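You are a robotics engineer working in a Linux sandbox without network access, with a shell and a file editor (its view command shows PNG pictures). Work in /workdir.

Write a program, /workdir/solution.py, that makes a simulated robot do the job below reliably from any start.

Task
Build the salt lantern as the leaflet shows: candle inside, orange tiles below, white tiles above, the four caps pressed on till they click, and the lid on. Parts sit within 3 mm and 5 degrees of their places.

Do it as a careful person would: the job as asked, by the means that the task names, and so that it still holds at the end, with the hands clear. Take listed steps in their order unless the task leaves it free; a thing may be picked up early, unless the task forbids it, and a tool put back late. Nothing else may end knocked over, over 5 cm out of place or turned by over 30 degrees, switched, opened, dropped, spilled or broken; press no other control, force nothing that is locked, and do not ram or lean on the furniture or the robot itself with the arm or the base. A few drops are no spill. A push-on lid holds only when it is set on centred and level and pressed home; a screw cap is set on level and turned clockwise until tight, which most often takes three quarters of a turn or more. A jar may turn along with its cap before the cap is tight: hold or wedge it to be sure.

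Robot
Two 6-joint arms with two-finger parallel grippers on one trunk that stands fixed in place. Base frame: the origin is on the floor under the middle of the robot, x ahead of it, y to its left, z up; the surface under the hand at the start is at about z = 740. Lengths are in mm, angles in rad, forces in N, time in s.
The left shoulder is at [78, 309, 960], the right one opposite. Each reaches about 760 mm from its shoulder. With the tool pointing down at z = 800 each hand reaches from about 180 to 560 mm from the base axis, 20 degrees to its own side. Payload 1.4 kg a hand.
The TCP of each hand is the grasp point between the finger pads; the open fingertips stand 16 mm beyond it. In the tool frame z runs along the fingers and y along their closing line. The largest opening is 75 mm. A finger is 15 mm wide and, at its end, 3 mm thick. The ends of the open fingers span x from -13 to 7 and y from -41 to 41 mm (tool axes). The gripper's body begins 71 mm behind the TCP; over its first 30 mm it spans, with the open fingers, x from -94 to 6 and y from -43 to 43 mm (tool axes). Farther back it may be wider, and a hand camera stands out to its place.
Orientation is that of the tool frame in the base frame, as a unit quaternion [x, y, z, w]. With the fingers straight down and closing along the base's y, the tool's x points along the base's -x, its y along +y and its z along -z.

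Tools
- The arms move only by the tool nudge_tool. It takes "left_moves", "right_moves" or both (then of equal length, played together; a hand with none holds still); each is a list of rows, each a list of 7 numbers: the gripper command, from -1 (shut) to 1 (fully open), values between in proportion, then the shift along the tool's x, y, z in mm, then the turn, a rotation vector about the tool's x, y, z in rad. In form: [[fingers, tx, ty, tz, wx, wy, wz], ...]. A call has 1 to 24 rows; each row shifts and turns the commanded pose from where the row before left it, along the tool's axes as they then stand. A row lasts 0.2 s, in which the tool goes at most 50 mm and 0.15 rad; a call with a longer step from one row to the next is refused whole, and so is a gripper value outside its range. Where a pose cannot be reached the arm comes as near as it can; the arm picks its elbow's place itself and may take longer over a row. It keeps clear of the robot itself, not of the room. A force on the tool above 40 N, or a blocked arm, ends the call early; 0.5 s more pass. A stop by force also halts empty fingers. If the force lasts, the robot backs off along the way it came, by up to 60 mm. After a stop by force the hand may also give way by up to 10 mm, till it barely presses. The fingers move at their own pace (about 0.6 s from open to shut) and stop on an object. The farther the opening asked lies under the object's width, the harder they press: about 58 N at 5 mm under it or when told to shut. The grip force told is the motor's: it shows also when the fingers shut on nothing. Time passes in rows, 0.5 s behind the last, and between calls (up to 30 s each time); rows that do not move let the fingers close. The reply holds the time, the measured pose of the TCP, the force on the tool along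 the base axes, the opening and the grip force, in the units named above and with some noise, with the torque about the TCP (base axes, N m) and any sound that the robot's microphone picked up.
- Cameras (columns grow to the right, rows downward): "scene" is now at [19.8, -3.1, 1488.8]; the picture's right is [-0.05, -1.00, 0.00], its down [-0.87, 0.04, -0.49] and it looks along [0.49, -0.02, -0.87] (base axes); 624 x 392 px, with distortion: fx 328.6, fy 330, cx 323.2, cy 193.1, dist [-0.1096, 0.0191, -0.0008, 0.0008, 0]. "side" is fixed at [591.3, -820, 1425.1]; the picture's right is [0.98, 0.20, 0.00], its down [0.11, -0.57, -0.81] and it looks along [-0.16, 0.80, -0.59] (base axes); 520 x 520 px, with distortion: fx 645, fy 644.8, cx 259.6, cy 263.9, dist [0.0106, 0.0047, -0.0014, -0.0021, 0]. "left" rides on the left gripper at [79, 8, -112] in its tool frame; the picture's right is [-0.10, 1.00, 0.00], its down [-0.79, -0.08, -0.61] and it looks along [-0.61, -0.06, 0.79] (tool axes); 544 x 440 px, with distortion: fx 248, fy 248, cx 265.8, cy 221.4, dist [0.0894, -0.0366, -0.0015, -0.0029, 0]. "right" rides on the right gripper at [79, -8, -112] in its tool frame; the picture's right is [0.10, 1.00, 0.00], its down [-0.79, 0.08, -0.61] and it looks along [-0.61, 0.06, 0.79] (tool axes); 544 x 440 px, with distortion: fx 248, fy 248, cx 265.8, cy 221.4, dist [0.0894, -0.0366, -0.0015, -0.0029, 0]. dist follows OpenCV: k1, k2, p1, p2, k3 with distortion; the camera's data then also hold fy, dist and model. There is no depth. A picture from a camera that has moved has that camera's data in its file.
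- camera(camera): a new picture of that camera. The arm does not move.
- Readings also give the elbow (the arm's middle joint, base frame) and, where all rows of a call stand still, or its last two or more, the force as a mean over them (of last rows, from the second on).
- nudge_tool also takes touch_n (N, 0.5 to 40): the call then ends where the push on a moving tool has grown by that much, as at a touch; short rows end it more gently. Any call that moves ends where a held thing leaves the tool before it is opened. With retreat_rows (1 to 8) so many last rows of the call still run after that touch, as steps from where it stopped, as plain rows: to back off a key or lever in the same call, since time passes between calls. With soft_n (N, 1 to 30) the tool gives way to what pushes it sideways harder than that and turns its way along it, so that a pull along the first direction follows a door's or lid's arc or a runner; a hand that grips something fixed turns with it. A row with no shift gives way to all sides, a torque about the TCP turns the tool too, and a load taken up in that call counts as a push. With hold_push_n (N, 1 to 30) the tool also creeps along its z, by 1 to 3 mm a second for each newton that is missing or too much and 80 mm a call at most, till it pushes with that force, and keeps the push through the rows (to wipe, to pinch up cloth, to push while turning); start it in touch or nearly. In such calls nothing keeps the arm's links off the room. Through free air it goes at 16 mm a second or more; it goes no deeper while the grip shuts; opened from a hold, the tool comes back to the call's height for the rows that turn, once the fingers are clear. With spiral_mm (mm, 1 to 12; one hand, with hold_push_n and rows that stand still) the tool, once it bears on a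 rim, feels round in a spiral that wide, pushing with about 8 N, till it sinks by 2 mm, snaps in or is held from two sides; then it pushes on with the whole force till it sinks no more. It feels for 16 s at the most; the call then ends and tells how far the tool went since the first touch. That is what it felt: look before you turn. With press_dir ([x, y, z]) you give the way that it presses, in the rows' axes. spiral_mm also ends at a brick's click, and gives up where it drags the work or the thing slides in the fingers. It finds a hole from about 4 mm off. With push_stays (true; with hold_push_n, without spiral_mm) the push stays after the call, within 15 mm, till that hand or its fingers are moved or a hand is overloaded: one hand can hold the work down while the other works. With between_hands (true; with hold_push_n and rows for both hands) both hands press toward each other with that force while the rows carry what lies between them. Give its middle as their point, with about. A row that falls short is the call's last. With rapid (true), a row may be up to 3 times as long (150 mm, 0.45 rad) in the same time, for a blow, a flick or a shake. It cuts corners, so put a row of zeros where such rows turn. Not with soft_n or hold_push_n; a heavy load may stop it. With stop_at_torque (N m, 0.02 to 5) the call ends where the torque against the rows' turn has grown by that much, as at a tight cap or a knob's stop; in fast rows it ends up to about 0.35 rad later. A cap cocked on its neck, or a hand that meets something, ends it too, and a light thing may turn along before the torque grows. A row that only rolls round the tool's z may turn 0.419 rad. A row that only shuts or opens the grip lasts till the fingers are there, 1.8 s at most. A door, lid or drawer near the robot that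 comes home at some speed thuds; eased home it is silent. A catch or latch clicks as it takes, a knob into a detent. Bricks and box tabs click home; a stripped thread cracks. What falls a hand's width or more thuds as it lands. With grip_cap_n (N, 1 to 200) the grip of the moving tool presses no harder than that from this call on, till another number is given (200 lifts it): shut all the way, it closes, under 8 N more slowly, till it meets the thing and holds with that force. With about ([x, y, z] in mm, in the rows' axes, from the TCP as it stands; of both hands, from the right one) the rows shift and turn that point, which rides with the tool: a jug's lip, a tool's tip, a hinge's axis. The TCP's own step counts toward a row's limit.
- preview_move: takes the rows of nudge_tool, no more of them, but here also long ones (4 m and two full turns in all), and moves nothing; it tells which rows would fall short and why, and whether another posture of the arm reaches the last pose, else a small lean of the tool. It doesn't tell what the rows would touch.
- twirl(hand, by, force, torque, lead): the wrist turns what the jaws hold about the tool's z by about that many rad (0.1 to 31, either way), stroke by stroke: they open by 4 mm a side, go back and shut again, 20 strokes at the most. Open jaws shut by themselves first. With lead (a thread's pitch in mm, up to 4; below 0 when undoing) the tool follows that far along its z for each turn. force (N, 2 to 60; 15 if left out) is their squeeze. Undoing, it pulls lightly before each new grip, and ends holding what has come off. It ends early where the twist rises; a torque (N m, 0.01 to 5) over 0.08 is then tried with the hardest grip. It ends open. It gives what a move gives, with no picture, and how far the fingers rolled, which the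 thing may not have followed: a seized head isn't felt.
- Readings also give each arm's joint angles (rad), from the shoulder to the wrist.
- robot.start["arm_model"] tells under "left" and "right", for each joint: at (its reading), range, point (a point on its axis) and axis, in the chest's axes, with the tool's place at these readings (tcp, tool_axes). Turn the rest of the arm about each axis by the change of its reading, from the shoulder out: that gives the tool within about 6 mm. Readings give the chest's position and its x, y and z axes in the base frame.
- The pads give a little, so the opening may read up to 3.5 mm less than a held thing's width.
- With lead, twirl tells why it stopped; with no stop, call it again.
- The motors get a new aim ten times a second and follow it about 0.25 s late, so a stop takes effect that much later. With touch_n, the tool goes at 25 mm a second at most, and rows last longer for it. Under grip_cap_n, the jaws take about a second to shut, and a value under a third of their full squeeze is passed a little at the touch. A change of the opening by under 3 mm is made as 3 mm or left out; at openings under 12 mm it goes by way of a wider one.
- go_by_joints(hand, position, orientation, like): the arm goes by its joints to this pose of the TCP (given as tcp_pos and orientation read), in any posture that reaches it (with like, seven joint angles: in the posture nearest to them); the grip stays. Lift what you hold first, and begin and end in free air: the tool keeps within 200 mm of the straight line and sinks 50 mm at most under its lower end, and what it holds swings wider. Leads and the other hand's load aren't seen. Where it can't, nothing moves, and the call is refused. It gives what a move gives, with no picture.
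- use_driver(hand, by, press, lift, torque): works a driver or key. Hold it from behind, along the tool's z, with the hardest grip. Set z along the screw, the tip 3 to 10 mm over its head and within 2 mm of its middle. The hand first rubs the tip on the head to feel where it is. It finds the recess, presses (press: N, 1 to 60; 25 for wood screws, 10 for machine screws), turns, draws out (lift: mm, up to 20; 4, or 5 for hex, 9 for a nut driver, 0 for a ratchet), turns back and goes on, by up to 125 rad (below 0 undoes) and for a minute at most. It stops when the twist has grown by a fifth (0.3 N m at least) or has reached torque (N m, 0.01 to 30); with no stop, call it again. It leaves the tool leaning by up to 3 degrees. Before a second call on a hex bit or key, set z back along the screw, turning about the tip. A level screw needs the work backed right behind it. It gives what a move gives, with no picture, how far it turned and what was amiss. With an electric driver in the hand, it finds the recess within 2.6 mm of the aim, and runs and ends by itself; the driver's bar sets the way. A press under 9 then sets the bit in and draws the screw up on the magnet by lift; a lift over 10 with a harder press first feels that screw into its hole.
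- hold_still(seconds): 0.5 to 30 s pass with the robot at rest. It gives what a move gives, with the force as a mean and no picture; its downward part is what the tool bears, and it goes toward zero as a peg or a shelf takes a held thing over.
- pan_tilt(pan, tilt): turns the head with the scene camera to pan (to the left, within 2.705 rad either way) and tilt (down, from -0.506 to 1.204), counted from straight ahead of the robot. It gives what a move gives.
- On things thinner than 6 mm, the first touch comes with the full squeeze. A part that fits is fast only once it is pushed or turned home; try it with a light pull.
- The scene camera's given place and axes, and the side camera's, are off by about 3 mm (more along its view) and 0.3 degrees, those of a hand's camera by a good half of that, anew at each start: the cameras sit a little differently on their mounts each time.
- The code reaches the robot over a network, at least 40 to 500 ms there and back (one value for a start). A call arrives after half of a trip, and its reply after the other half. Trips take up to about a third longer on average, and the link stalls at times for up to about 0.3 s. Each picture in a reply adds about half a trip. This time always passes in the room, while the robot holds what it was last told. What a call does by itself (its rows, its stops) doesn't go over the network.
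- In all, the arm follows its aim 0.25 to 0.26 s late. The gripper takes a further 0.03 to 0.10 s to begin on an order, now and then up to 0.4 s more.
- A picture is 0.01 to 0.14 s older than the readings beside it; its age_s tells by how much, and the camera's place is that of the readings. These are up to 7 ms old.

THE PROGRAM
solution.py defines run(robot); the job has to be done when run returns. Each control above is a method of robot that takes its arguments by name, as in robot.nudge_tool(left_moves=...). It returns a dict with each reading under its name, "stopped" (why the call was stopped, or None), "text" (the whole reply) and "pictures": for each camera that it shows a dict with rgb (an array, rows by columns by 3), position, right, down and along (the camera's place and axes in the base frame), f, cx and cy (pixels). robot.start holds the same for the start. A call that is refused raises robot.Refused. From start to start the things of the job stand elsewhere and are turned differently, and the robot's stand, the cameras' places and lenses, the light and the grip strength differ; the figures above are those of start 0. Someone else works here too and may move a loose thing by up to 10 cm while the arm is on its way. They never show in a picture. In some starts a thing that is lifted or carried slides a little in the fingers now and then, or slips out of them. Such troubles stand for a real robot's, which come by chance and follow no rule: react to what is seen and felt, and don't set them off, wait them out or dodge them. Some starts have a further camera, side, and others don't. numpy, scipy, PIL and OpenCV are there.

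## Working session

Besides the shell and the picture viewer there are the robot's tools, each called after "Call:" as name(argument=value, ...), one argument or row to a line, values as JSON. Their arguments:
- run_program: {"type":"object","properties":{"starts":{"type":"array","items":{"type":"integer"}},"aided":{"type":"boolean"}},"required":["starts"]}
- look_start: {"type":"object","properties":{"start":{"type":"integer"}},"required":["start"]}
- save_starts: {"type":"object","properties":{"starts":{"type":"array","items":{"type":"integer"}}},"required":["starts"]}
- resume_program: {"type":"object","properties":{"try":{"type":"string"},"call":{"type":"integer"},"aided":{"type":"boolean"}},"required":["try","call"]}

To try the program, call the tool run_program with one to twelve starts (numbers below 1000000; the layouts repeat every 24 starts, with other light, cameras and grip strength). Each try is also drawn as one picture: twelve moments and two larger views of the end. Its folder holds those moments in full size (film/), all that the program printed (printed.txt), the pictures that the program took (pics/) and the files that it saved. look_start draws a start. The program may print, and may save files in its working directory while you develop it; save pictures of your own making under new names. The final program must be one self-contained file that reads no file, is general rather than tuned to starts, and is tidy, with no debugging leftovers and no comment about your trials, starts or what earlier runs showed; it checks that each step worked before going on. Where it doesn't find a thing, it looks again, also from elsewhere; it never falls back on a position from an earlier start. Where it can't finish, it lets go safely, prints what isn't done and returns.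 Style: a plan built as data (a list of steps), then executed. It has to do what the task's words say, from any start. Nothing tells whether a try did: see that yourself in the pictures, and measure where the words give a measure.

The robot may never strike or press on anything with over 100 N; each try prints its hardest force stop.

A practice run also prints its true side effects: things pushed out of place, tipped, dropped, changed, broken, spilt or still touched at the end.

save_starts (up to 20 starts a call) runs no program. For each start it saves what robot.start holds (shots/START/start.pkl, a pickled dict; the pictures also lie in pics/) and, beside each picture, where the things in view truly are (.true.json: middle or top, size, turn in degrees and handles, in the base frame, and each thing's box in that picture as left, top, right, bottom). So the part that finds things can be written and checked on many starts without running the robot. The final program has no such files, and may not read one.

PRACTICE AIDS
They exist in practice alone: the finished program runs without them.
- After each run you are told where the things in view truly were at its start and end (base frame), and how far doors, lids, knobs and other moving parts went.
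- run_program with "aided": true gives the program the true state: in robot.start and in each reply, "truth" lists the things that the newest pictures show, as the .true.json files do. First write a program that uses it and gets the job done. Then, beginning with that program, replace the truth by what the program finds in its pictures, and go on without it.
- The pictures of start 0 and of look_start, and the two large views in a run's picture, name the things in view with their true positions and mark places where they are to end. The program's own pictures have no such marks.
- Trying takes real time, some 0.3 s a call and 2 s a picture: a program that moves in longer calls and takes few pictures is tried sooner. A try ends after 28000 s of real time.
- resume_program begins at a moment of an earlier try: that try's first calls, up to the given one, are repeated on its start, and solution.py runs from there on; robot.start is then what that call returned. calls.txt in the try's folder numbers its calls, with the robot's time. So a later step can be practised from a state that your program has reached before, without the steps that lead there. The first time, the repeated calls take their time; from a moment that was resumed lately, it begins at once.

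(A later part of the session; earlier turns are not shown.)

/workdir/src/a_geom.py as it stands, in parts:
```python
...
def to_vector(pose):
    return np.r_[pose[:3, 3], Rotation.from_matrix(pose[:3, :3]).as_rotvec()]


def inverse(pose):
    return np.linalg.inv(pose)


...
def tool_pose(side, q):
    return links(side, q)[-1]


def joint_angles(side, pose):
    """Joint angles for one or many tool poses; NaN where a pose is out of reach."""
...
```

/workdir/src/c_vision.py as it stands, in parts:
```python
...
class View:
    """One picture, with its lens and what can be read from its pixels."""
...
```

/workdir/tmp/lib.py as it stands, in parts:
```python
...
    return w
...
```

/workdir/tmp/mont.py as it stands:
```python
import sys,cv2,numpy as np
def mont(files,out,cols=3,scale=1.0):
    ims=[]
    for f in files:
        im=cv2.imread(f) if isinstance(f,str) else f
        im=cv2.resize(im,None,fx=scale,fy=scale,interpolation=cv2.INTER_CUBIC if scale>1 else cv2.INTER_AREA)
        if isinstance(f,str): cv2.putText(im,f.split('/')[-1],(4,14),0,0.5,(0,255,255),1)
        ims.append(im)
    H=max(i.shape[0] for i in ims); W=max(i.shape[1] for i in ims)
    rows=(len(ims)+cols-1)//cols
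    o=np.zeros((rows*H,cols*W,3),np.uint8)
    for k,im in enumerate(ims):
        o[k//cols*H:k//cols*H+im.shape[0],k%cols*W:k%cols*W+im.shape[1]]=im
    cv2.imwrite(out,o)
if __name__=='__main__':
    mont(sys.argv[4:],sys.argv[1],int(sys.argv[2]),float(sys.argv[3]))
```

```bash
                        normals=normals[keep], sharp=sharp[keep], inward=np.zeros(keep.sum()))
    aside = np.c_[s.normals * 2.5 / view.focal * s.points[:, 2:], np.zeros(len(s.owner))]
    for index, model in enumerate(models):
        own = s.owner == index
        for sign in (1, -1):
            s.inward[own] += sign * np.isfinite(depth_in([model], camera, (s.points + sign * aside)[own]))
    _, which, counts = np.unique(edge[keep], return_inverse=True, return_counts=True)
    s.weight = np.where(on_mat[keep], 0.3, 1) * np.where(s.sharp, 1, 0.05) / (0.12 + 0.02 * counts[which])
    return s


def hunt_edges(view, s, motion, rng):
    """Searches widely for the change of state (in standard deviations) that fits the edges best."""
    chosen = rng.permutation(len(s.owner))[:450]
    pixels, normals, motion = s.pixels[chosen], s.normals[chosen], motion[chosen]
    inward = 2.5 * normals * s.inward[chosen, None]
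    direction = np.round(np.arctan2(normals[:, 1], normals[:, 0]) / np.pi * DIRECTIONS).astype(int) % DIRECTIONS
    flat = motion.reshape(-1, motion.shape[2])
    sizes, axes = np.linalg.eigh(flat.T @ flat / len(pixels))
    sizes, axes = sizes[-14:].clip(1e-9), axes[:, -14:]
    flat = (flat @ axes).astype(np.float32)
    wander = np.sqrt(sizes.sum())
    radii = [r for r in (8, 5, 3, 2, 1) if r <= max(1, 0.6 * wander)]
    guesses = rng.normal(size=(int(np.clip(150 * wander, 300, 2500)), len(sizes))) * 1.2
    guesses[0] = 0
    for radius in np.repeat(radii + [1], 2):
        moved = pixels + (guesses.astype(np.float32) @ flat.T).reshape(len(guesses), -1, 2)
        index = np.clip(moved + 0.5, 0, view.size - 1).astype(np.int32)
        score = view.edge_maps(int(radius))[direction, index[..., 1], index[..., 0]].mean(1)
        score -= 0.5 * view.pick(view.colour("mat"), moved + inward).mean(1)
        score -= 0.004 * (guesses ** 2).sum(1)
        best = guesses[np.argsort(-score)[:24]]
        step = 1 / np.sqrt(4 + sizes * 6 / radius ** 2)
        guesses = np.r_[best, np.repeat(best, 10, 0) + rng.normal(size=(240, len(sizes))) * step]
    return axes @ best[0]


# ---------------------------------------------------------------- finding things

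@dataclass
class Pattern:
    """How a thing at rest looks: an upright prism of one colour on the mat."""
    kind: str
    half: tuple                 # half its length and width, or its radius
    low: float
    high: float
    period: float               # the turn after which it looks the same; 0 if round
    rest: np.ndarray = field(default_factory=lambda: np.eye(4))
    hole: float = 0.0

    def points(self):
        """Points round its rim with their outward normals, and points on its top."""
        if len(self.half) == 1:
            normals = circle(1, count=12)
            return normals * self.half[0], normals, normals[::3] * self.half[0] * 0.3
        normals = np.repeat([(1, 0), (0, 1), (-1, 0), (0, -1)], 5, 0)
        rim = (normals + normals[:, ::-1] * np.tile(np.linspace(-0.8, 0.8, 5), 4)[:, None]) * self.half
        top = rim[::2] * (0.72 if self.hole or self.kind in ("rack", "holder") else 0.45)
        if self.hole:
            rim, normals = np.r_[rim, normals[::5] * self.hole], np.r_[normals, -normals[::5] * 2]
        return rim, normals, top


def pattern_scores(view, camera, maps, pattern, places):
    """How well the pattern fits at each place (x, y, yaw), from -1 to 1."""
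    rim, normals, top = pattern.points()
    cos, sin = np.cos(places[:, 2:]), np.sin(places[:, 2:])
    rim, normals, top = (np.stack([p[:, 0] * cos - p[:, 1] * sin, p[:, 0] * sin + p[:, 1] * cos], -1)
                         for p in (rim, normals, top))
    rim, top = rim + places[:, None, :2], top + places[:, None, :2]
    facing = ((camera[:2, 3] - rim) * normals).sum(2) > 0
    height = TABLE + np.where(facing, pattern.low, pattern.high)
    margin = np.clip(0.3 * min(pattern.half), 3.5, 6)

    def value(image, xy, z):
        points = np.concatenate([xy, np.broadcast_to(z, xy.shape[:2])[..., None]], -1)
        return view.pick(image, view.project(apply(inverse(camera), points))).mean(1)

    return (0.3 * value(maps.solid, rim - margin * normals, height)
            + 0.3 * value(maps.inside, top, TABLE + pattern.high)
            + 0.4 * value(maps.outside, rim + margin * normals, height))


def find_pattern(view, camera, free, pattern, area):
    """The best places for a pattern within an area (x0, x1, y0, y1), as (score, pose)."""
    mat, own = view.colour("mat"), view.colour(SHAPES[pattern.kind].colour)
    maps = SimpleNamespace(solid=(1 - 2 * mat) * free, inside=(2 * own - 1) * free, outside=(mat - own) * free)
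    gap = np.clip(0.3 * min(pattern.half), 3, 8)
    grid = np.mgrid[area[0]:area[1]:gap, area[2]:area[3]:gap].reshape(2, -1).T
    grid = grid[pattern_scores(view, camera, maps, Pattern(pattern.kind, (min(pattern.half),), pattern.low,
                                                           pattern.high, 0), np.c_[grid, grid[:, 0] * 0])
                .argsort()[::-1][:1200]]
    swing = 1.5 * gap / max(pattern.half)
    yaws = np.arange(-pattern.period / 2, pattern.period / 2, swing) if pattern.period else np.zeros(1)
    places = np.c_[np.repeat(grid, len(yaws), 0), np.tile(yaws, len(grid))]
    scores = pattern_scores(view, camera, maps, pattern, places)
    nudges = np.mgrid[-2:3, -2:3, -2:3].reshape(3, -1).T * [gap / 3, gap / 3, swing / 3 * bool(pattern.period)]
    found = []
    while len(found) < 5 and len(places):
        near = places[scores.argmax()] + nudges
        fine = pattern_scores(view, camera, maps, pattern, near)
        x, y, yaw = near[fine > fine.max() - 0.02].mean(0)
        found.append((fine.max(), spot(x, y, TABLE, yaw) @ pattern.rest))
        apart = np.hypot(places[:, 0] - x, places[:, 1] - y) > 1.8 * min(pattern.half)
        places, scores = places[apart], scores[apart]
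    return sorted(found, key=lambda hit: -hit[0])
EOF
cat > src/d_world.py <<'EOF'


# ---------------------------------------------------------------- the world model

JOINT_OFFSET = np.full(6, 2.0 * DEG)
JOINT_SAG = np.array([0.001, 0.15, 0.25, 0.6, 0.6, 0.6]) * DEG      # for each N m
JOINT_WANDER = np.array([0.15, 0.15, 0.15, 0.2, 0.2, 0.2]) * DEG
WANDER_RANGE = 0.5                                                  # rad of joint travel
MOUNT_ERROR = spread(1.5, 1.5, 1.5, 0.25, 0.25, 0.25)
SCENE_ERROR = spread(3, 3, 4, 0.3, 0.3, 0.3)
CREEP = spread(0.02, 0.02, 0.01, 0.01, 0.01, 0.01)                  # allowed between two pictures
ROBOT_PLATE = (-80, -400, 880), (152, 400, 919)


@dataclass(eq=False)
class Thing:
    kind: str
    anchor: np.ndarray          # its pose in the room, or in the tool's axes while it is held
    state: slice
    hand: str = None
    seat: object = None         # the step that it has been built in for
    fit: float = 0.0            # the share of its edges that the last picture bore out
    seen: float = 0.0           # how many edge points that picture could show

    @property
    def shape(self):
        return SHAPES[self.kind]


class World:
    """Kalman filter over the errors of arms and cameras and the poses of the things."""

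    def __init__(self):
        self.x, self.cov = np.zeros(0), np.zeros((0, 0))
        self.things, self.spare = [], []
        self.rng = np.random.default_rng(0)
        self.scene = self.grow(SCENE_ERROR)
        self.arms = {side: SimpleNamespace(
            offset=self.grow(JOINT_OFFSET), sag=self.grow(JOINT_SAG), wander=self.grow(JOINT_WANDER),
            mount=self.grow(MOUNT_ERROR), given_mount=None, q=None, looked_at=np.zeros(6), width=0.0)
            for side in SIDES}

    def grow(self, sigmas):
        size = len(self.x)
        self.x = np.r_[self.x, np.zeros(6)]
        self.cov = np.pad(self.cov, (0, 6))
        self.cov[size:, size:] = np.diag(sigmas ** 2)
        return slice(size, size + 6)

    def columns(self, state, block):
        out = np.zeros((6, len(self.x)))
        out[:, state] = block
        return out

    def rewrite(self, state, rows, noise):
        """Makes six states a linear function of all states, with noise added."""
        change = np.eye(len(self.x))
        change[state] = rows
        self.cov = change @ self.cov @ change.T
        self.cov[state, state] += noise

    def of_kind(self, kind):
        return [thing for thing in self.things if thing.kind == kind]

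    def held(self, side):
        return next((thing for thing in self.things if thing.hand == side), None)

    # -- arms and cameras

    def joint_error(self, side, q):
        """Rows that give, from the state, how far the joints truly are from their readings."""
        arm, held = self.arms[side], self.held(side)
        fading = np.exp(-np.linalg.norm(q - arm.looked_at) / WANDER_RANGE)
        torques = gravity_torques(side, q, held.shape.mass if held else 0)
        return (self.columns(arm.offset, np.eye(6)) + self.columns(arm.sag, np.diag(torques))
                + self.columns(arm.wander, fading * np.eye(6)))

    def true_joints(self, side):
        q = self.arms[side].q
        return q + self.joint_error(side, q) @ self.x

    def tool(self, side):
        return tool_pose(side, self.true_joints(side))

    def tool_motion(self, side):
        return joint_twists(side, self.true_joints(side)) @ self.joint_error(side, self.arms[side].q)

    def mount(self, side):
        return self.arms[side].given_mount @ to_pose(self.x[self.arms[side].mount])

    def camera(self, view):
        if view.name in SIDES:
            return self.tool(view.name) @ self.mount(view.name)
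        return view.given @ to_pose(self.x[self.scene])

    def camera_motion(self, view):
        own = adjoint(self.camera(view))
        if view.name in SIDES:
            return self.tool_motion(view.name) + self.columns(self.arms[view.name].mount, own)
        return self.columns(self.scene, own)

    # -- things

    def local(self, thing):
        return thing.anchor @ to_pose(self.x[thing.state])

    def pose(self, thing):
        return self.tool(thing.hand) @ self.local(thing) if thing.hand else self.local(thing)

    def motion(self, thing):
        own = self.columns(thing.state, adjoint(self.pose(thing)))
        return own + self.tool_motion(thing.hand) if thing.hand else own

    def add(self, kind, pose, sigmas, parent=None):
        thing = Thing(kind, pose, self.spare.pop() if self.spare else self.grow(sigmas))
        self.things.append(thing)
        self.put(thing, pose, sigmas, parent)
        return thing

    def forget(self, thing):
        self.things.remove(thing)
        self.spare.append(thing.state)

    def put(self, thing, pose, sigmas, parent=None):
        """Sets a thing down at a pose, in the room or in the axes of a parent."""
        rows = np.zeros((6, len(self.x)))
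        if parent:
            pose = self.pose(parent) @ pose
            rows = adjoint(inverse(pose)) @ self.motion(parent)
        thing.anchor, thing.hand, self.x[thing.state] = pose, None, 0
        upright = np.kron(np.eye(2), pose[:3, :3].T)
        self.rewrite(thing.state, rows, upright @ np.diag(sigmas ** 2) @ upright.T)

    def loosen(self, thing, sigmas, about=np.eye(4)):
        """Allows that a thing has moved a little, about a frame in its own axes."""
        axes = adjoint(about)
        self.cov[thing.state, thing.state] += axes @ np.diag(sigmas ** 2) @ axes.T

    def take(self, thing, side, pinch, round_one):
        """Hands a thing to the fingers, which centre it; pinch is their frame in its axes."""
        pose, tool = self.pose(thing), self.tool(side)
        rows = adjoint(inverse(pose)) @ (self.motion(thing) - self.tool_motion(side))
        grip = inverse(tool) @ pose @ pinch
        swing = np.cross(grip[:3, 1], (0, 1, 0))
        centred = shift(grip[0, 3], 0, grip[2, 3]) @ to_pose(np.r_[0, 0, 0, swing]) @ shift(*-grip[:3, 3]) @ grip
        thing.anchor, thing.hand, self.x[thing.state] = centred @ inverse(pinch), side, 0
        kept = adjoint(pinch) @ np.diag([1, 0, 1, 0, 1, float(round_one)]) @ adjoint(inverse(pinch))
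        self.rewrite(thing.state, kept @ rows, 0)
        self.loosen(thing, spread(0.5, 0.2, 0.4, 0.5, 1.0, 0.5), pinch)

    def let_go(self, thing):
        pose = self.pose(thing)
        rows = adjoint(inverse(pose)) @ self.motion(thing)
        thing.anchor, thing.hand, self.x[thing.state] = pose, None, 0
        self.rewrite(thing.state, rows, 0)

    # -- pictures

    def view(self, name, picture):
        """Wraps a picture, with the robot's own parts blanked out."""
        view = View(name, picture)
        if name in SIDES:
            arm = self.arms[name]
            arm.q = joint_angles(name, view.given @ inverse(arm.given_mount))
            fading = min(0.97, np.exp(-np.linalg.norm(arm.q - arm.looked_at) / WANDER_RANGE))
            self.x[arm.wander] *= fading
            self.rewrite(arm.wander, self.columns(arm.wander, fading * np.eye(6)),
                         np.diag(JOINT_WANDER ** 2 * (1 - fading ** 2)))
            arm.looked_at = arm.q
        to_camera = inverse(self.camera(view))
        for side, arm in self.arms.items():
            hand = to_camera @ self.tool(side)
            slices = finger_slices(arm.width)
            parts = [finger[i:i + 2].reshape(-1, 3) for finger in slices for i in range(len(FINGER) - 1)]
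            parts.append(box_points((-94, -62, -101), (12, 62, -58), 200))
            if side != name:
                parts.append(box_points((-90, -45, -260), (100, 45, -100), 400))
            for points in (apply(hand, part) for part in parts):
                if (points[:, 2] > 20).all():
                    view.cover(points, 3)
        plate = apply(to_camera, box_points(*ROBOT_PLATE, 40))
        if name not in SIDES:
            view.cover(plate[plate[:, 2] > 20], 1)
        view.learn_mat(inverse(to_camera))
        for thing in self.things:
            self.loosen(thing, CREEP)
            thing.fit = thing.seen = 0.0
        return view

    def samples(self, view, things):
        camera = self.camera(view)
        models = {thing: (thing.shape, self.pose(thing)) for thing in self.things}
        return edge_samples(view, camera, [models[thing] for thing in things], list(models.values()))

    def pixel_motion(self, view, things, s, root):
        """How each sample's pixel moves with each column of the covariance's root."""
        to_camera, own = adjoint(inverse(self.camera(view))), self.camera_motion(view)
        slopes = np.stack([view.project(s.points + 0.01 * axis) - s.pixels for axis in np.eye(3)], -1) / 0.01
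        slopes = np.concatenate([slopes, np.cross(s.points[:, None], slopes)], -1)
        motion = np.zeros((len(s.owner), 2, root.shape[1]))
        for index, thing in enumerate(things):
            mine = s.owner == index
            motion[mine] = slopes[mine] @ (to_camera @ (self.motion(thing) - own) @ root)
        return motion

    def fit(self, view, things, least=0.4):
        """Fits things to a picture and learns from it, unless too few of their edges agree."""
        start, root = self.x.copy(), np.linalg.cholesky(self.cov + 1e-13 * np.eye(len(self.x)))
        change, unit = np.zeros(len(start)), np.eye(len(start))
        for stage, reach in enumerate((0, 3, 2.5, 2)):
            s = self.samples(view, things)
            if len(s.owner) < 8:
                self.x = start
                return False
            motion = self.pixel_motion(view, things, s, root)
            if stage == 0:
                if (motion ** 2).sum((1, 2)).mean() > 1.5:
                    change = hunt_edges(view, s, motion, self.rng)
            else:
                offset, contrast = view.nearest_edges(s.pixels, s.normals, reach)
                rows, step = np.einsum("ni,nij->nj", s.normals, motion), 0 * change
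                for scale in np.linspace(reach / 2.5, reach / 4, 3):
                    miss = offset - rows @ step
                    weight = s.weight * contrast / (1 + (miss / scale) ** 2) ** 2
                    sureness = unit + rows.T @ (rows * weight[:, None])
                    step = np.linalg.solve(sureness, rows.T @ (weight * offset) - change)
                change = change + step
            self.x = start + root @ change
        agrees = (abs(offset - rows @ step) < np.where(s.sharp, 0.8, 1.6)) & (contrast > 0.15)
        agrees &= view.pick(view.colour("mat"), s.pixels + 2.5 * s.normals * s.inward[:, None]) < 0.8
        worth = np.where(s.inward != 0, 1, 0.4)
        for index, thing in enumerate(things):
            thing.seen = worth[s.owner == index].sum()
            thing.fit = (worth * agrees)[s.owner == index].sum() / max(thing.seen, 1)
        view.surprise = float(np.linalg.norm(change))
        if (worth * agrees).sum() < least * worth.sum():
            self.x = start
            return False
        self.cov = root @ np.linalg.solve(sureness, root.T)
        self.cov = (self.cov + self.cov.T) / 2
        for thing in self.things:
            thing.anchor, self.x[thing.state] = self.local(thing), 0
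        return True
EOF
cat > tmp/lib.py <<'EOF'
import sys,pickle,time,json,glob
sys.path.insert(0,'/workdir/tmp')
import types
sol=types.ModuleType('sol');sys.modules['sol']=sol
exec(compile(''.join(open(f).read() for f in sorted(glob.glob('/workdir/src/[a-y]_*.py'))),'sol','exec'),sol.__dict__)
globals().update({k:v for k,v in sol.__dict__.items() if not k.startswith('__')})
from mont import mont
np.set_printoptions(precision=2,suppress=True,linewidth=190)
def rpose(r,h):
    T=shift(*r[h+'_tcp_pos']);T[:3,:3]=Rotation.from_quat(r[h+'_orientation']).as_matrix();return T
def sense(w,r):
    for h in SIDES: w.arms[h].q=joint_angles(h,rpose(r,h));w.arms[h].width=r[h+'_gripper_width']
def newworld(S):
    w=World();sense(w,S)
    for h in SIDES: w.arms[h].given_mount=inverse(rpose(S,h))@View(h,S['pictures'][h]).given
    return w
def draw(w,v,sc=1,label=''):
    im=cv2.resize((255*(v.rgb[...,::-1]/255.)**.75).astype(np.uint8),None,fx=sc,fy=sc,interpolation=cv2.INTER_CUBIC)
    for c in cv2.findContours(cv2.resize(v.clear,None,fx=sc,fy=sc,interpolation=0),cv2.RETR_LIST,cv2.CHAIN_APPROX_NONE)[0]: cv2.polylines(im,[c],True,(255,0,255),1)
    if w.things:
        s=w.samples(v,w.things)
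        if len(s.owner):
            o,c=v.nearest_edges(s.pixels,s.normals,2)
            for u,a,b,sh in zip(s.pixels,o,c,s.sharp):
                x,y=np.round((u+.5)*sc-.5).astype(int);im[y,x]=(255,255,0) if not sh else (0,255,0) if abs(a)<.8 and b>.15 else (0,0,255)
    cv2.putText(im,label,(4,14),0,0.5,(0,255,255),1)
    return im
EOF
cat > tmp/t1.py <<'EOF'
from lib import *
L=pickle.load(open('runs/005_start0/log.pkl','rb'));S=L[0][2];w=newworld(S)
v=w.view('scene',S['pictures']['scene'])
F=spread(4,4,.1,.03,.03,3)
PAT=[Pattern('rack',(115,85),0,25,np.pi),Pattern('holder',(65,65),0,29,np.pi/2),Pattern('base',(70,70),0,27,np.pi/2),Pattern('frame',(63,63),14,25,np.pi/2,shift(z=14),30),Pattern('lid',(35,35),4,7,np.pi/2),Pattern('candle',(19,),0,43,0)]+[Pattern('cap',(9,),0,12,0)]*4
free=v.clear.copy()
for p in PAT:
    t=time.time();f=find_pattern(v,w.camera(v),free,p,(150,720,-600,470));t1=time.time()
    th=w.add(p.kind,f[0][1],F);new=[th]
    if p.kind=='holder': new+=[w.add('post',spot(a*35,b*35,13,np.pi*(a>0)),spread(.4,.4,.1,.2,.2,1),th) for a,b in CORNERS]
    if p.kind=='rack': new+=[w.add('white tile',spot(a*60,b,11),spread(.5,.4,.1,.5,.1,.5),th) for a in(1,-1) for b in(-60,-20,20,60)]
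    ok=w.fit(v,new)
    for n in new:
        for b in n.shape.bulk: v.cover(apply(inverse(w.camera(v))@w.pose(n),box_points(*b,500)),1,free)
    print(p.kind,[round(float(x[0]),2) for x in f],f[0][1][:3,3],round(yaw_of(f[0][1])/DEG,1),ok,round(th.fit,2),w.pose(th)[:3,3],round(yaw_of(w.pose(th))/DEG,1),'%.2f %.2f'%(t1-t,time.time()-t1))
ims=[draw(w,v)]
for n,kw,r in L[1:]:
    if 'clock' in r: sense(w,r)
    if n=='camera' and kw['camera']!='side':
        t=time.time();v=w.view(kw['camera'],r['pictures'][kw['camera']]);c0=w.camera(v);ok=w.fit(v,w.things);e=to_vector(inverse(c0)@w.camera(v))
        print(v.name,ok,'%.2fs'%(time.time()-t),'sur %.1f'%v.surprise,'grain %.2f'%v.grain,e[:3],e[3:]/DEG,' '.join('%s%.2f'%(t.kind[:2],t.fit) for t in w.things if t.seen>15 and t.kind not in('white tile',)))
        ims.append(draw(w,v))
for t in w.things: print(t.kind,w.pose(t)[:3,3],round(yaw_of(w.pose(t))/DEG,1),end='; ')
for h,a in w.arms.items(): print('\n',h,w.x[a.offset]/DEG,w.x[a.sag]/DEG,w.x[a.mount])
mont(ims[:12],'tmp/a.png',3,1);mont(ims[21:],'tmp/b.png',3,1)
EOF
python3 tmp/t1.py
```

```text
rack [0.56, 0.31, 0.25, 0.24, 0.11] [ 508.67 -286.67  740.  ] 5.7 True 0.98 [ 503.2  -284.74  740.  ] 5.1 0.48 0.13
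holder [0.6, 0.44, 0.38, 0.29, 0.25] [535.78 154.67 740.  ] 5.5 True 0.98 [537.76 154.58 740.  ] 4.9 0.11 0.06
base [0.95, 0.34, 0.24, 0.21, 0.2] [487.33 -42.67 740.  ] 0.8 True 0.95 [484.6  -45.39 740.  ] 0.3 0.11 0.05
frame [0.95, 0.23, 0.22, 0.2, 0.19] [371.33 134.67 754.  ] 2.3 True 0.93 [371.5  135.56 754.  ] 0.6 0.12 0.04
lid [0.99, 0.64, 0.46, 0.45, 0.44] [427.33 320.   740.  ] 0.8 True 0.97 [427.09 319.4  740.  ] 1.0 0.09 0.03
candle [1.0, 0.61, 0.54, 0.52, 0.52] [579.4 348.1 740. ] 0.0 True 0.97 [577.94 346.87 740.  ] 0.0 0.08 0.02
cap [1.0, 1.0, 0.99, 0.88, 0.67] [624. -73. 740.] 0.0 True 0.97 [621.93 -73.2  740.  ] -0.0 0.43 0.03
cap [1.0, 0.99, 0.86, 0.65, 0.6] [ 247.33 -141.    740.  ] 0.0 True 1.0 [ 246.79 -139.93  740.  ] 0.0 0.36 0.03
cap [0.99, 0.86, 0.65, 0.62, 0.61] [ 424.  -162.5  740. ] 0.0 True 1.0 [ 423.13 -163.17  740.  ] 0.0 0.34 0.03
cap [0.92, 0.64, 0.62, 0.62, 0.6] [ 327. -246.  740.] 0.0 True 0.95 [ 328.31 -246.27  740.  ] 0.0 0.36 0.03
left True 0.42s sur 3.7 grain 1.03 [4.25 6.12 3.81] [ 1.07  0.27 -1.25] ra0.96 ho0.97 po0.98 po0.97 po0.90 po0.81 ba0.81 fr0.95 li0.97 ca1.00 ca0.99
left True 0.20s sur 3.4 grain 0.93 [-2.1   0.11 -1.23] [ 0.14 -0.28  0.07] ra0.96 ho0.99 po0.87 po0.97 po0.94 po0.90 ba0.95 ca0.98 ca0.96
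left True 0.21s sur 2.5 grain 0.91 [-0.17 -0.58 -0.93] [ 0.04 -0.17  0.02] ho1.00 po0.91 po0.93 po0.91 po0.92 ba0.87 ca1.00 ca0.91
left True 0.20s sur 2.7 grain 0.87 [-0.93  0.49 -0.79] [-0.02  0.01 -0.09] ho1.00 po0.87 po0.86 po0.95 po0.75 ca1.00 ca0.78
left True 0.26s sur 2.7 grain 1.02 [ 0.75 -0.33 -0.85] [ 0.14  0.3  -0.12] ra0.99 ho0.99 po0.88 po0.85 po0.90 po0.97 ba0.95 ca0.96
left True 0.28s sur 2.9 grain 1.24 [-1.24  1.78  0.38] [-0.2   0.   -0.23] ra0.92 ho1.00 po0.88 po0.91 po0.93 po0.89 ba0.92 fr0.92 ca0.97 ca0.96 ca0.99
left True 0.20s sur 2.4 grain 1.15 [-0.03 -0.1  -2.11] [ 0.07  0.25 -0.03] ra0.87 po0.91 po0.82 po0.95 ba0.92 ca1.00 ca0.99
left True 0.17s sur 2.5 grain 1.08 [-1.67 -0.81 -1.08] [ 0.33  0.02 -0.11] ra0.85 ba0.99 ca1.00 ca0.85 ca0.96 ca0.96
left True 0.20s sur 2.5 grain 1.07 [ 0.99 -1.69 -0.77] [ 0.27 -0.02  0.28] ra0.95 ba0.99 ca0.87 ca0.82
left True 0.21s sur 1.8 grain 1.00 [ 0.6  -0.12 -0.37] [0.02 0.1  0.09] ra0.66 ho1.00 ba0.95 ca0.74 ca0.95
left True 0.22s sur 1.4 grain 1.02 [ 1.27 -0.73 -0.24] [0.09 0.17 0.02] ra0.70 ho1.00 ba0.96 ca0.67 ca1.00
left True 0.24s sur 3.5 grain 0.89 [ 1.26 -1.26  1.47] [-0.05 -0.01  0.25] ra0.63 ho1.00 po0.99 po0.90 ba0.93 ca0.78
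left True 0.19s sur 1.9 grain 0.96 [-0.05 -1.   -0.03] [ 0.05 -0.14  0.13] ra0.89 ho0.99 po0.97 po0.90 ba0.98 ca0.75
left True 0.23s sur 3.0 grain 1.03 [ 0.97 -1.74 -0.35] [0.02 0.04 0.25] ra0.87 ho0.97 po0.94 po0.90 po0.83 ba0.96 ca0.91 ca0.97
left True 0.22s sur 3.2 grain 1.06 [-1.57 -1.07 -1.19] [0.03 0.06 0.17] ra1.00 ho0.85 po0.96 po0.85 po0.99 ba0.93 fr0.98 ca0.97 ca0.95 ca0.88
left True 0.20s sur 1.7 grain 0.88 [0.24 0.97 0.36] [-0.11 -0.03 -0.19] ra0.81 ho1.00 ba0.61 fr0.96 li0.85
left True 0.22s sur 3.0 grain 0.91 [ 1.34 -0.56 -0.22] [ 0.17  0.03 -0.16] ra0.65 ho0.67 po0.92 ba0.77 fr0.95 li0.59
left True 0.20s sur 4.0 grain 0.86 [-1.76  0.4  -0.26] [-0.09 -0.26 -0.41] ho0.68 po0.86 po0.93 fr1.00 li0.83 ca1.00
left True 0.19s sur 3.5 grain 0.84 [-0.02  1.2   0.29] [-0.33 -0.14 -0.4 ] ho0.48 po0.84 po1.00 fr0.99 li0.92
left True 0.17s sur 2.7 grain 0.81 [-2.31  0.61  0.29] [-0.07 -0.17 -0.2 ] ho0.99 po0.93 ca1.00
left True 0.17s sur 3.8 grain 0.87 [0.32 0.39 1.33] [-0.56 -0.46 -0.34] ho0.98 po0.93 ba0.88 fr0.89 li0.99 ca0.92 ca0.94
right True 0.41s sur 2.7 grain 1.74 [-8.88  2.39  2.35] [-0.74  3.53 -1.09] ra0.98 ho0.91 po0.93 ba0.67 ca0.95
right True 0.25s sur 2.8 grain 1.74 [-0.41  0.05 -1.4 ] [0.17 0.22 0.12] ra1.00 ho1.00 ba0.69 ca0.84 ca0.72
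right True 0.20s sur 2.9 grain 1.75 [2.13 0.43 0.3 ] [ 0.    0.22 -0.06] ra1.00 ba0.56 ca0.65
right True 0.22s sur 3.3 grain 1.72 [-0.8  -1.54 -1.47] [ 0.32 -0.27 -0.38] ra1.00 ho0.89 po0.94 po0.89 po0.82 po0.90 ba0.96 fr0.96 li0.85 ca0.85
right True 0.27s sur 2.8 grain 1.62 [-1.4  -1.58 -0.12] [-0.15 -0.03 -0.19] ra0.81 ho0.93 po0.94 po0.82 po0.89 ba0.97 ca0.75
right True 0.25s sur 2.0 grain 1.59 [ 0.41  0.59 -0.16] [ 0.46  0.16 -0.21] ho0.72 po0.64 po0.87 po0.92 ba0.95 fr0.95 li0.74 ca0.91
right True 0.25s sur 2.1 grain 1.60 [-1.1  -0.93 -1.17] [ 0.18 -0.15 -0.17] ho0.71 po0.90 ba0.79 fr0.84 li0.88 ca0.67
right True 0.18s sur 2.1 grain 1.56 [ 2.19 -0.48 -0.31] [-0.09  0.36 -0.1 ] ra1.00 ho0.98 ba1.00 ca0.68
right True 0.21s sur 2.1 grain 1.65 [ 0.68 -0.23  0.22] [ 0.06  0.02 -0.1 ] ra0.87 ho0.84 po0.97 po0.76 po0.93 po0.96 ba0.66 fr0.95 ca0.98 ca0.97
right True 0.21s sur 2.0 grain 1.51 [-0.3  -0.02 -0.13] [-0.03 -0.03 -0.07] ra0.79 ho0.80 po0.99 po0.84 po1.00 ba0.55 ca0.91 ca0.94 ca0.72
scene True 0.12s sur 0.6 grain 0.95 [-0.07 -0.52 -0.02] [-0.04  0.01 -0.  ] ra1.00 ho1.00 po0.94 po0.91 po0.77 po0.88 ba0.91 fr0.94 li0.96 ca1.00 ca0.84 ca1.00 ca0.97
rack [ 500.77 -283.55  740.21] 5.6; white tile [ 566.25 -337.5   751.24] 5.4; white tile [ 562.35 -297.7   751.18] 5.5; white tile [ 558.45 -257.79  751.15] 5.5; white tile [ 554.74 -218.21  751.15] 5.5; white tile [ 446.77 -349.11  751.21] 5.5; white tile [ 442.92 -309.25  751.16] 5.6; white tile [ 439.01 -269.51  751.17] 5.6; white tile [ 435.14 -229.79  751.19] 5.6; holder [534.12 156.92 739.93] 5.1; post [502.48 118.8  752.93] 5.1; post [572.29 125.09 752.85] -175.0; post [565.98 195.07 752.84] -174.5; post [496.13 188.73 752.93] 5.1; base [481.03 -44.69 739.97] 0.5; frame [367.08 135.97 753.73] 1.2; lid [421.42 320.77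 740.46] 0.8; candle [571.56 348.61 739.91] 0.9; cap [617.58 -71.69 739.82] 0.1; cap [ 243.01 -140.32  739.98] -0.1; cap [ 419.64 -163.52  739.98] 0.5; cap [ 325.84 -247.02  740.02] -0.6; 
 left [-1.03 -0.1  -0.46  0.92 -0.9   0.34] [0.   0.04 0.11 0.2  0.56 0.  ] [-0.8   2.99  1.54 -0.   -0.   -0.  ]

 right [-0.24 -0.27 -0.19 -0.43 -1.58 -3.48] [0.   0.05 0.03 0.18 0.29 0.  ] [-1.44  1.11 -0.18  0.    0.01  0.01]
```

View /workdir/tmp/b.png

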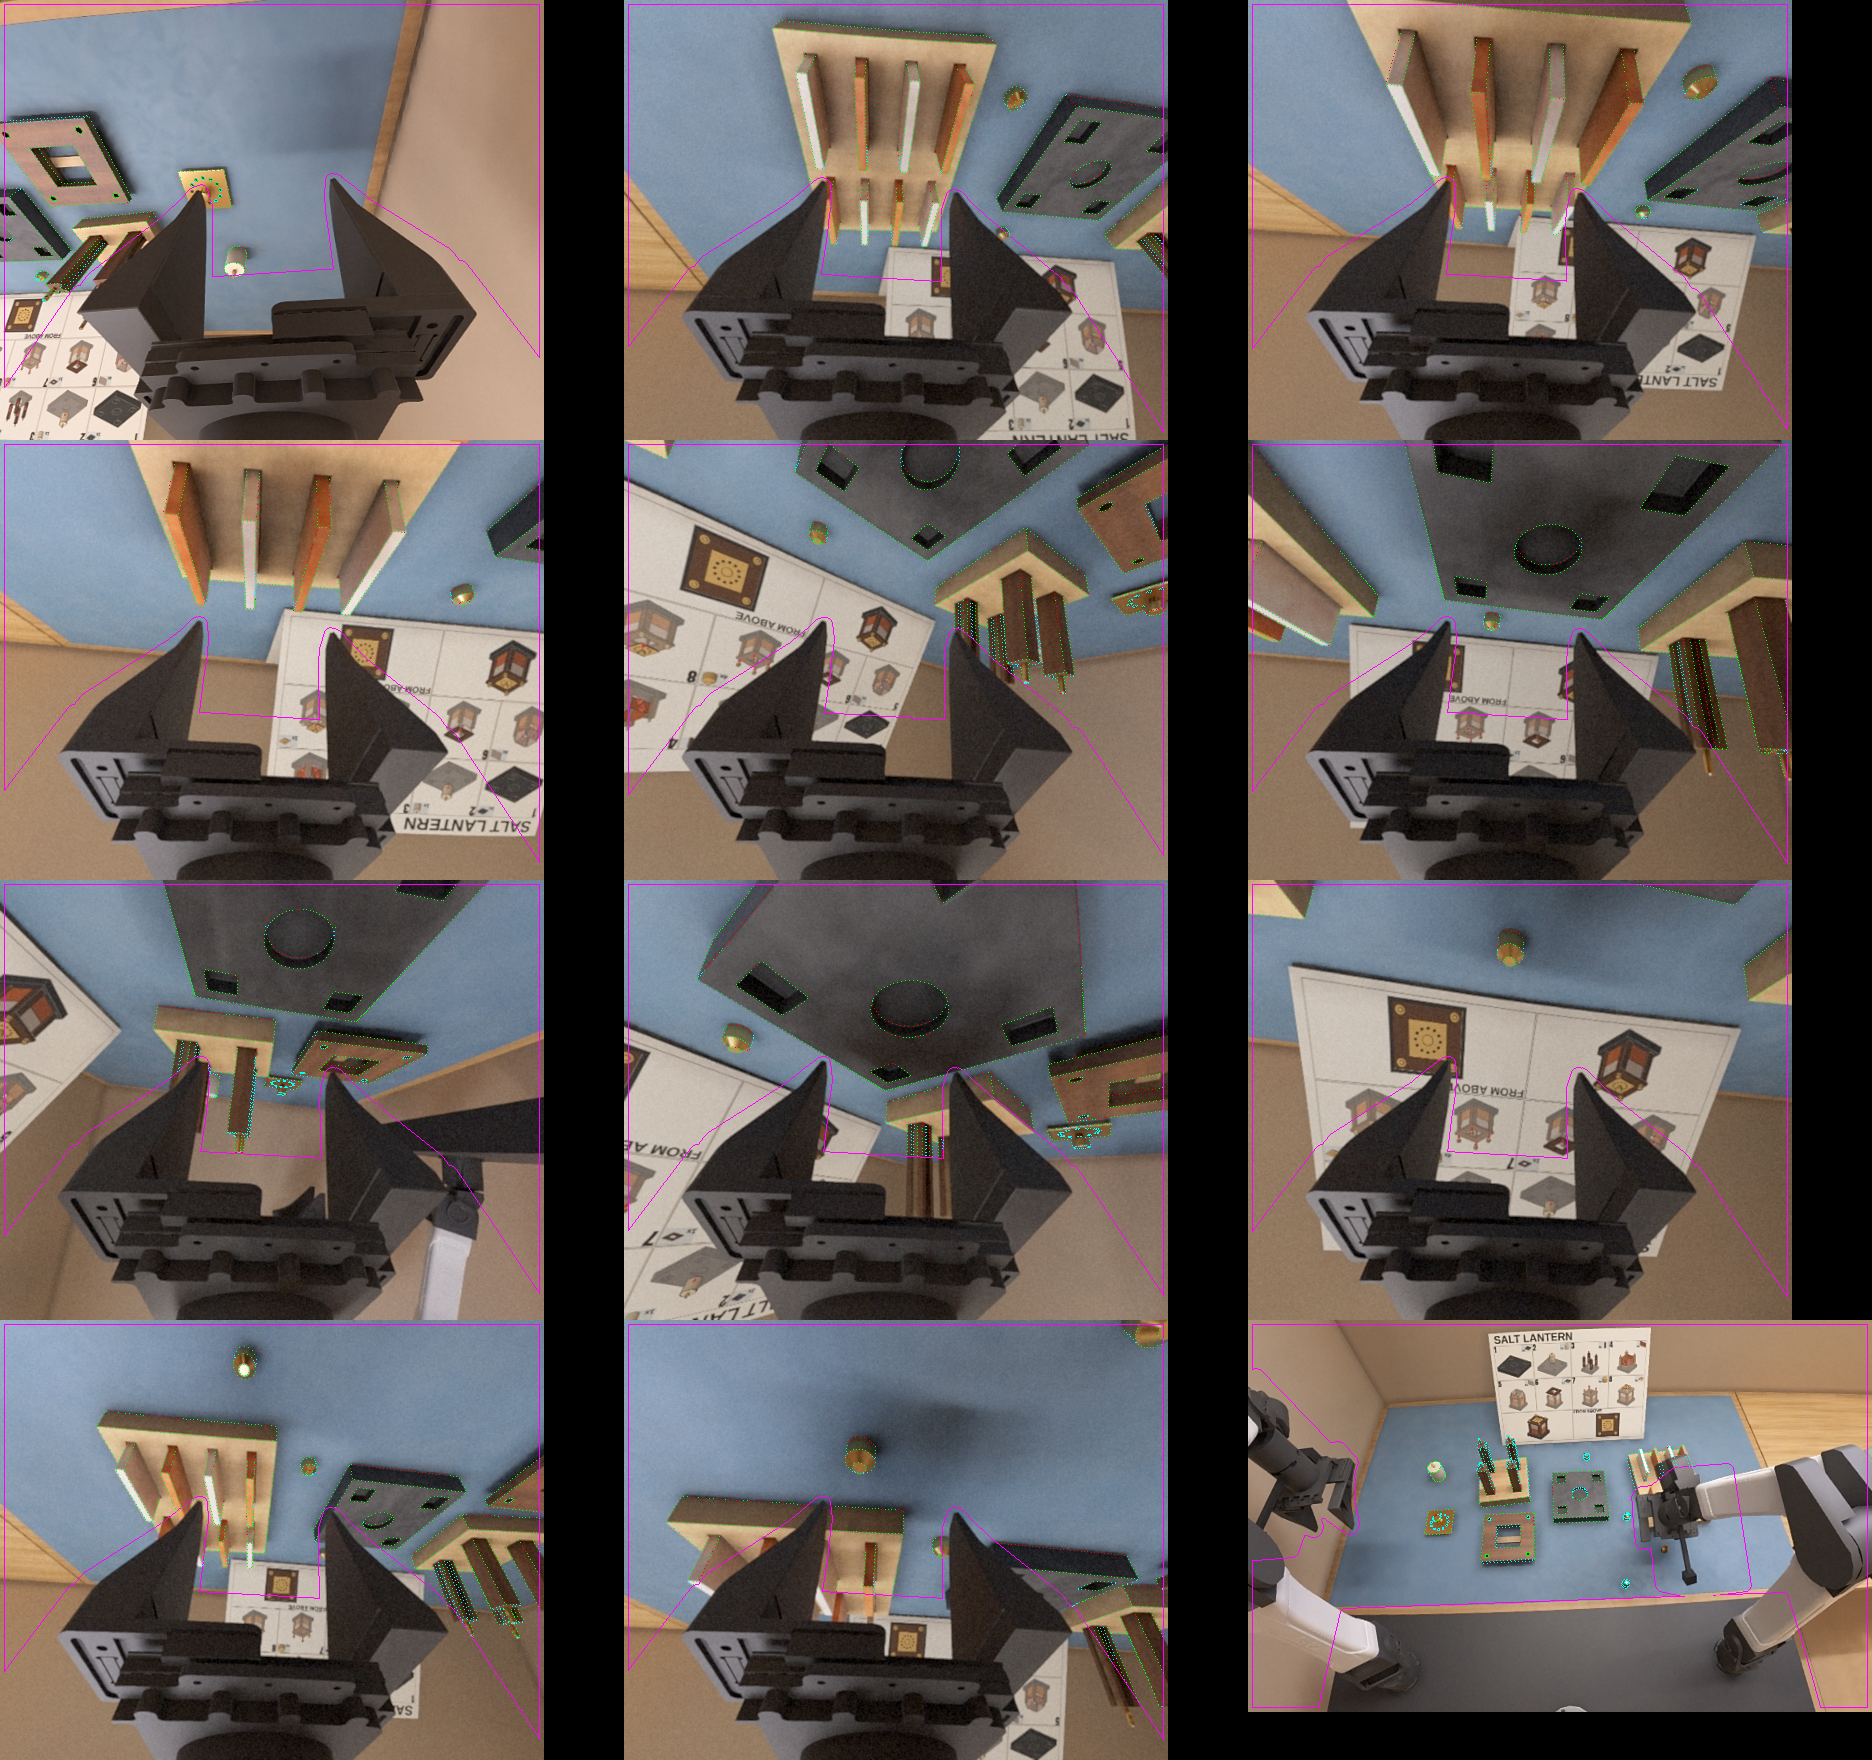

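```bash
cd /workdir && cat > tmp/t2.py <<'EOF'
from lib import *
ims=[]
for f in ('005_left','014_left','019_left','023_left'):
    im=cv2.imread(f'runs/006_start0/pics/{f}.png');x={'005_left':150,'014_left':195,'019_left':210,'023_left':210}[f]
    c=im[170:340,x:x+110] ;ims.append(cv2.resize((255*(c/255.)**.5).astype(np.uint8),None,fx=4,fy=4,interpolation=cv2.INTER_CUBIC))
mont(ims,'tmp/a.png',4,1)
for s in range(6):
    S=pickle.load(open(f'shots/{s}/start.pkl','rb'));w=newworld(S)
    print([to_vector(w.arms[h].given_mount)*[1,1,1,57.3,57.3,57.3] for h in SIDES])
EOF
python3 tmp/t2.py
```

```text
[array([  79.85,    9.15, -111.39,  -28.49,  -31.45,   91.75]), array([  79.5 ,   -7.09, -112.42,  -30.7 ,  -27.67,   81.09])]
[array([  79.79,    9.23, -111.56,  -28.41,  -31.35,   91.72]), array([  79.43,   -6.97, -112.46,  -30.6 ,  -27.69,   81.05])]
[array([  80.45,    9.15, -111.57,  -28.6 ,  -31.34,   91.76]), array([  79.1 ,   -6.68, -112.5 ,  -30.66,  -27.63,   81.12])]
[array([  79.82,    9.16, -111.62,  -28.49,  -31.37,   91.86]), array([  79.56,   -6.96, -112.42,  -30.52,  -27.76,   81.12])]
[array([  80.05,    9.5 , -111.85,  -28.31,  -31.45,   91.74]), array([  79.59,   -6.76, -112.51,  -30.52,  -27.73,   81.04])]
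[array([  80.14,    9.55, -111.5 ,  -28.25,  -31.34,   91.82]), array([  79.39,   -7.02, -112.13,  -30.37,  -27.65,   81.16])]
```

View /workdir/tmp/a.png

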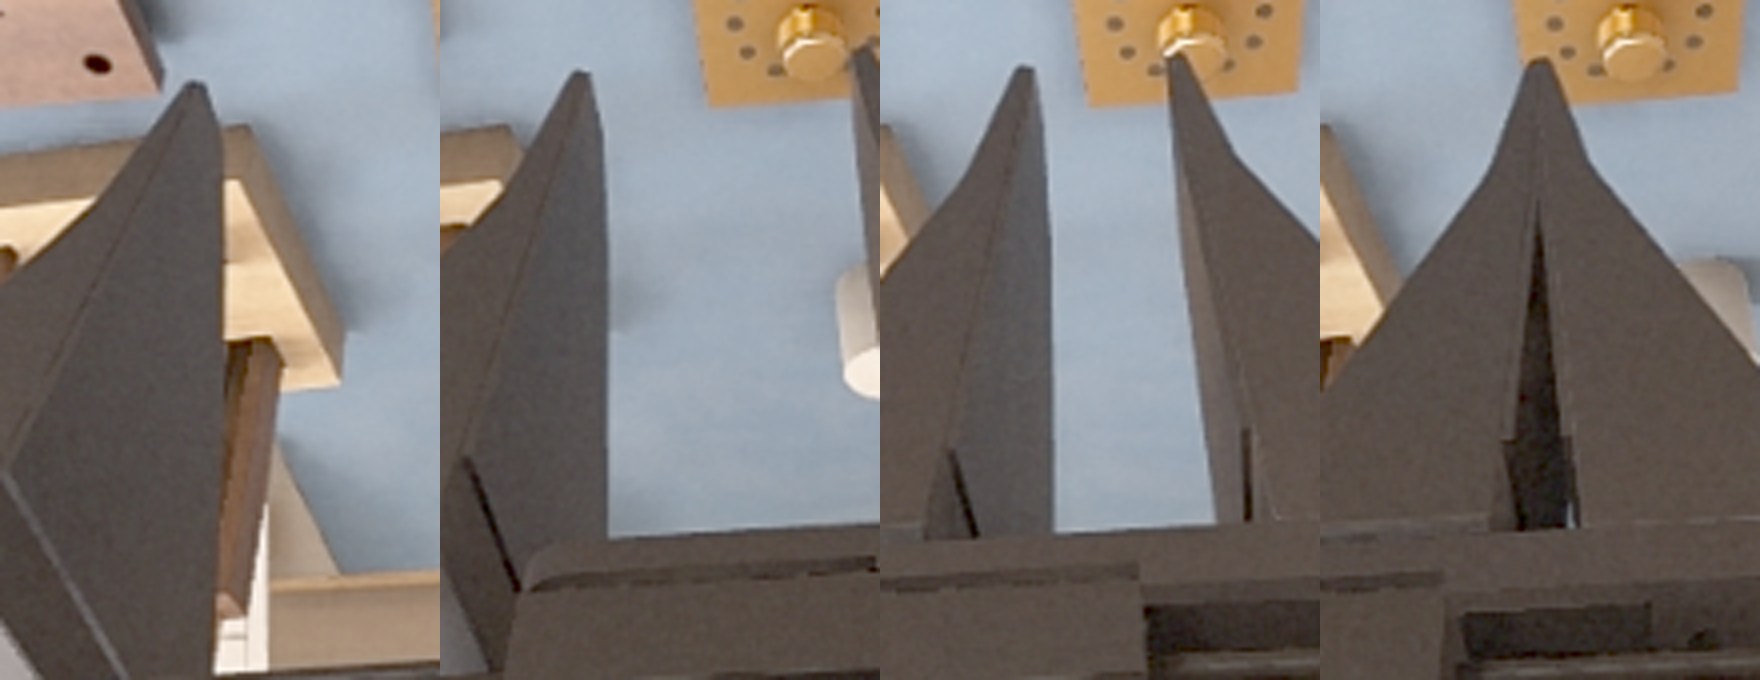

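```bash
cd /workdir && cat > tmp/t2.py <<'EOF'
from lib import *
for run in('005','007'):
  L=pickle.load(open(f'runs/{run}_start0/log.pkl','rb'))
  for i,(n,kw,r) in enumerate(L):
    if 'clock' in r: last=r
    if n=='camera' and kw['camera'] in SIDES and i%2:
        h=kw['camera'];g=View(h,r['pictures'][h]).given;q=np.delete(last[h+'_joint angles'],2)
        print(h,to_vector(inverse(rpose(last,h))@g)*[1,1,1,57.3,57.3,57.3],to_vector(inverse(tool_pose(h,q))@g)[:3],(joint_angles(h,rpose(last,h))-q)/DEG,r['pictures'][h]['age_s'])
print(r['text'] if n=='camera' else [x for x in L if x[0]=='camera'][0][2]['text'])
print({k:v for k,v in L[0][2]['pictures']['left'].items() if k!='rgb'})
EOF
python3 tmp/t2.py
```

```text
left [  80.25    9.36 -111.61  -28.54  -31.47   91.85] [  79.85    8.91 -111.86] [-0.    0.02 -0.13  0.05 -0.08  0.08] 0.044
left [  79.84    9.13 -111.59  -28.48  -31.34   91.75] [  80.09    9.13 -111.33] [ 0.03 -0.02  0.1  -0.15  0.03 -0.08] 0.016
left [  79.88    9.27 -111.44  -28.53  -31.32   91.77] [  79.77    9.57 -111.27] [-0.04 -0.02  0.05 -0.07 -0.03 -0.07] 0.032
left [  80.21    9.02 -111.24  -28.58  -31.41   91.77] [  80.01    9.08 -111.53] [-0.01  0.01 -0.08  0.08 -0.11 -0.07] 0.024
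left [  80.12    8.99 -111.46  -28.49  -31.36   91.8 ] [  79.54    9.17 -110.73] [-0.1   0.05 -0.02 -0.15 -0.04 -0.03] 0.017
left [  79.86    9.08 -111.12  -28.53  -31.39   91.81] [  80.06    9.   -111.36] [ 0.03 -0.03  0.04 -0.02 -0.08 -0.04] 0.039
left [  80.03    9.37 -111.58  -28.4   -31.5    91.83] [  80.34    9.21 -111.9 ] [ 0.02 -0.04  0.05  0.07  0.02  0.15] 0.026
left [  79.84    9.08 -111.69  -28.49  -31.35   91.79] [  79.85    9.24 -111.54] [-0.03 -0.06  0.13 -0.16 -0.09 -0.04] 0.035
left [  80.16    9.14 -111.52  -28.45  -31.47   91.78] [  80.15    9.53 -111.44] [-0.05  0.03 -0.03  0.13  0.03  0.03] 0.021
left [  80.67    8.89 -111.25  -28.41  -31.43   91.77] [  80.56    8.71 -111.39] [ 0.02 -0.01 -0.04  0.03  0.03  0.04] 0.043
left [  79.88    9.08 -111.32  -28.44  -31.42   91.74] [  80.09    9.18 -111.32] [ 0.03 -0.02  0.05 -0.01  0.07 -0.03] 0.029
taken
{'position': array([ 198.5,  444.2, 1074.1]), 'right': array([0.1 , 1.  , 0.01]), 'down': array([ 0.79, -0.09,  0.61]), 'along': array([ 0.61, -0.05, -0.79]), 'f': 248.0, 'cx': 265.8, 'cy': 221.4, 'fy': 248.0, 'dist': array([ 0.09, -0.04, -0.  , -0.  ,  0.  ]), 'model': 'radial', 'age_s': 0.02}
```

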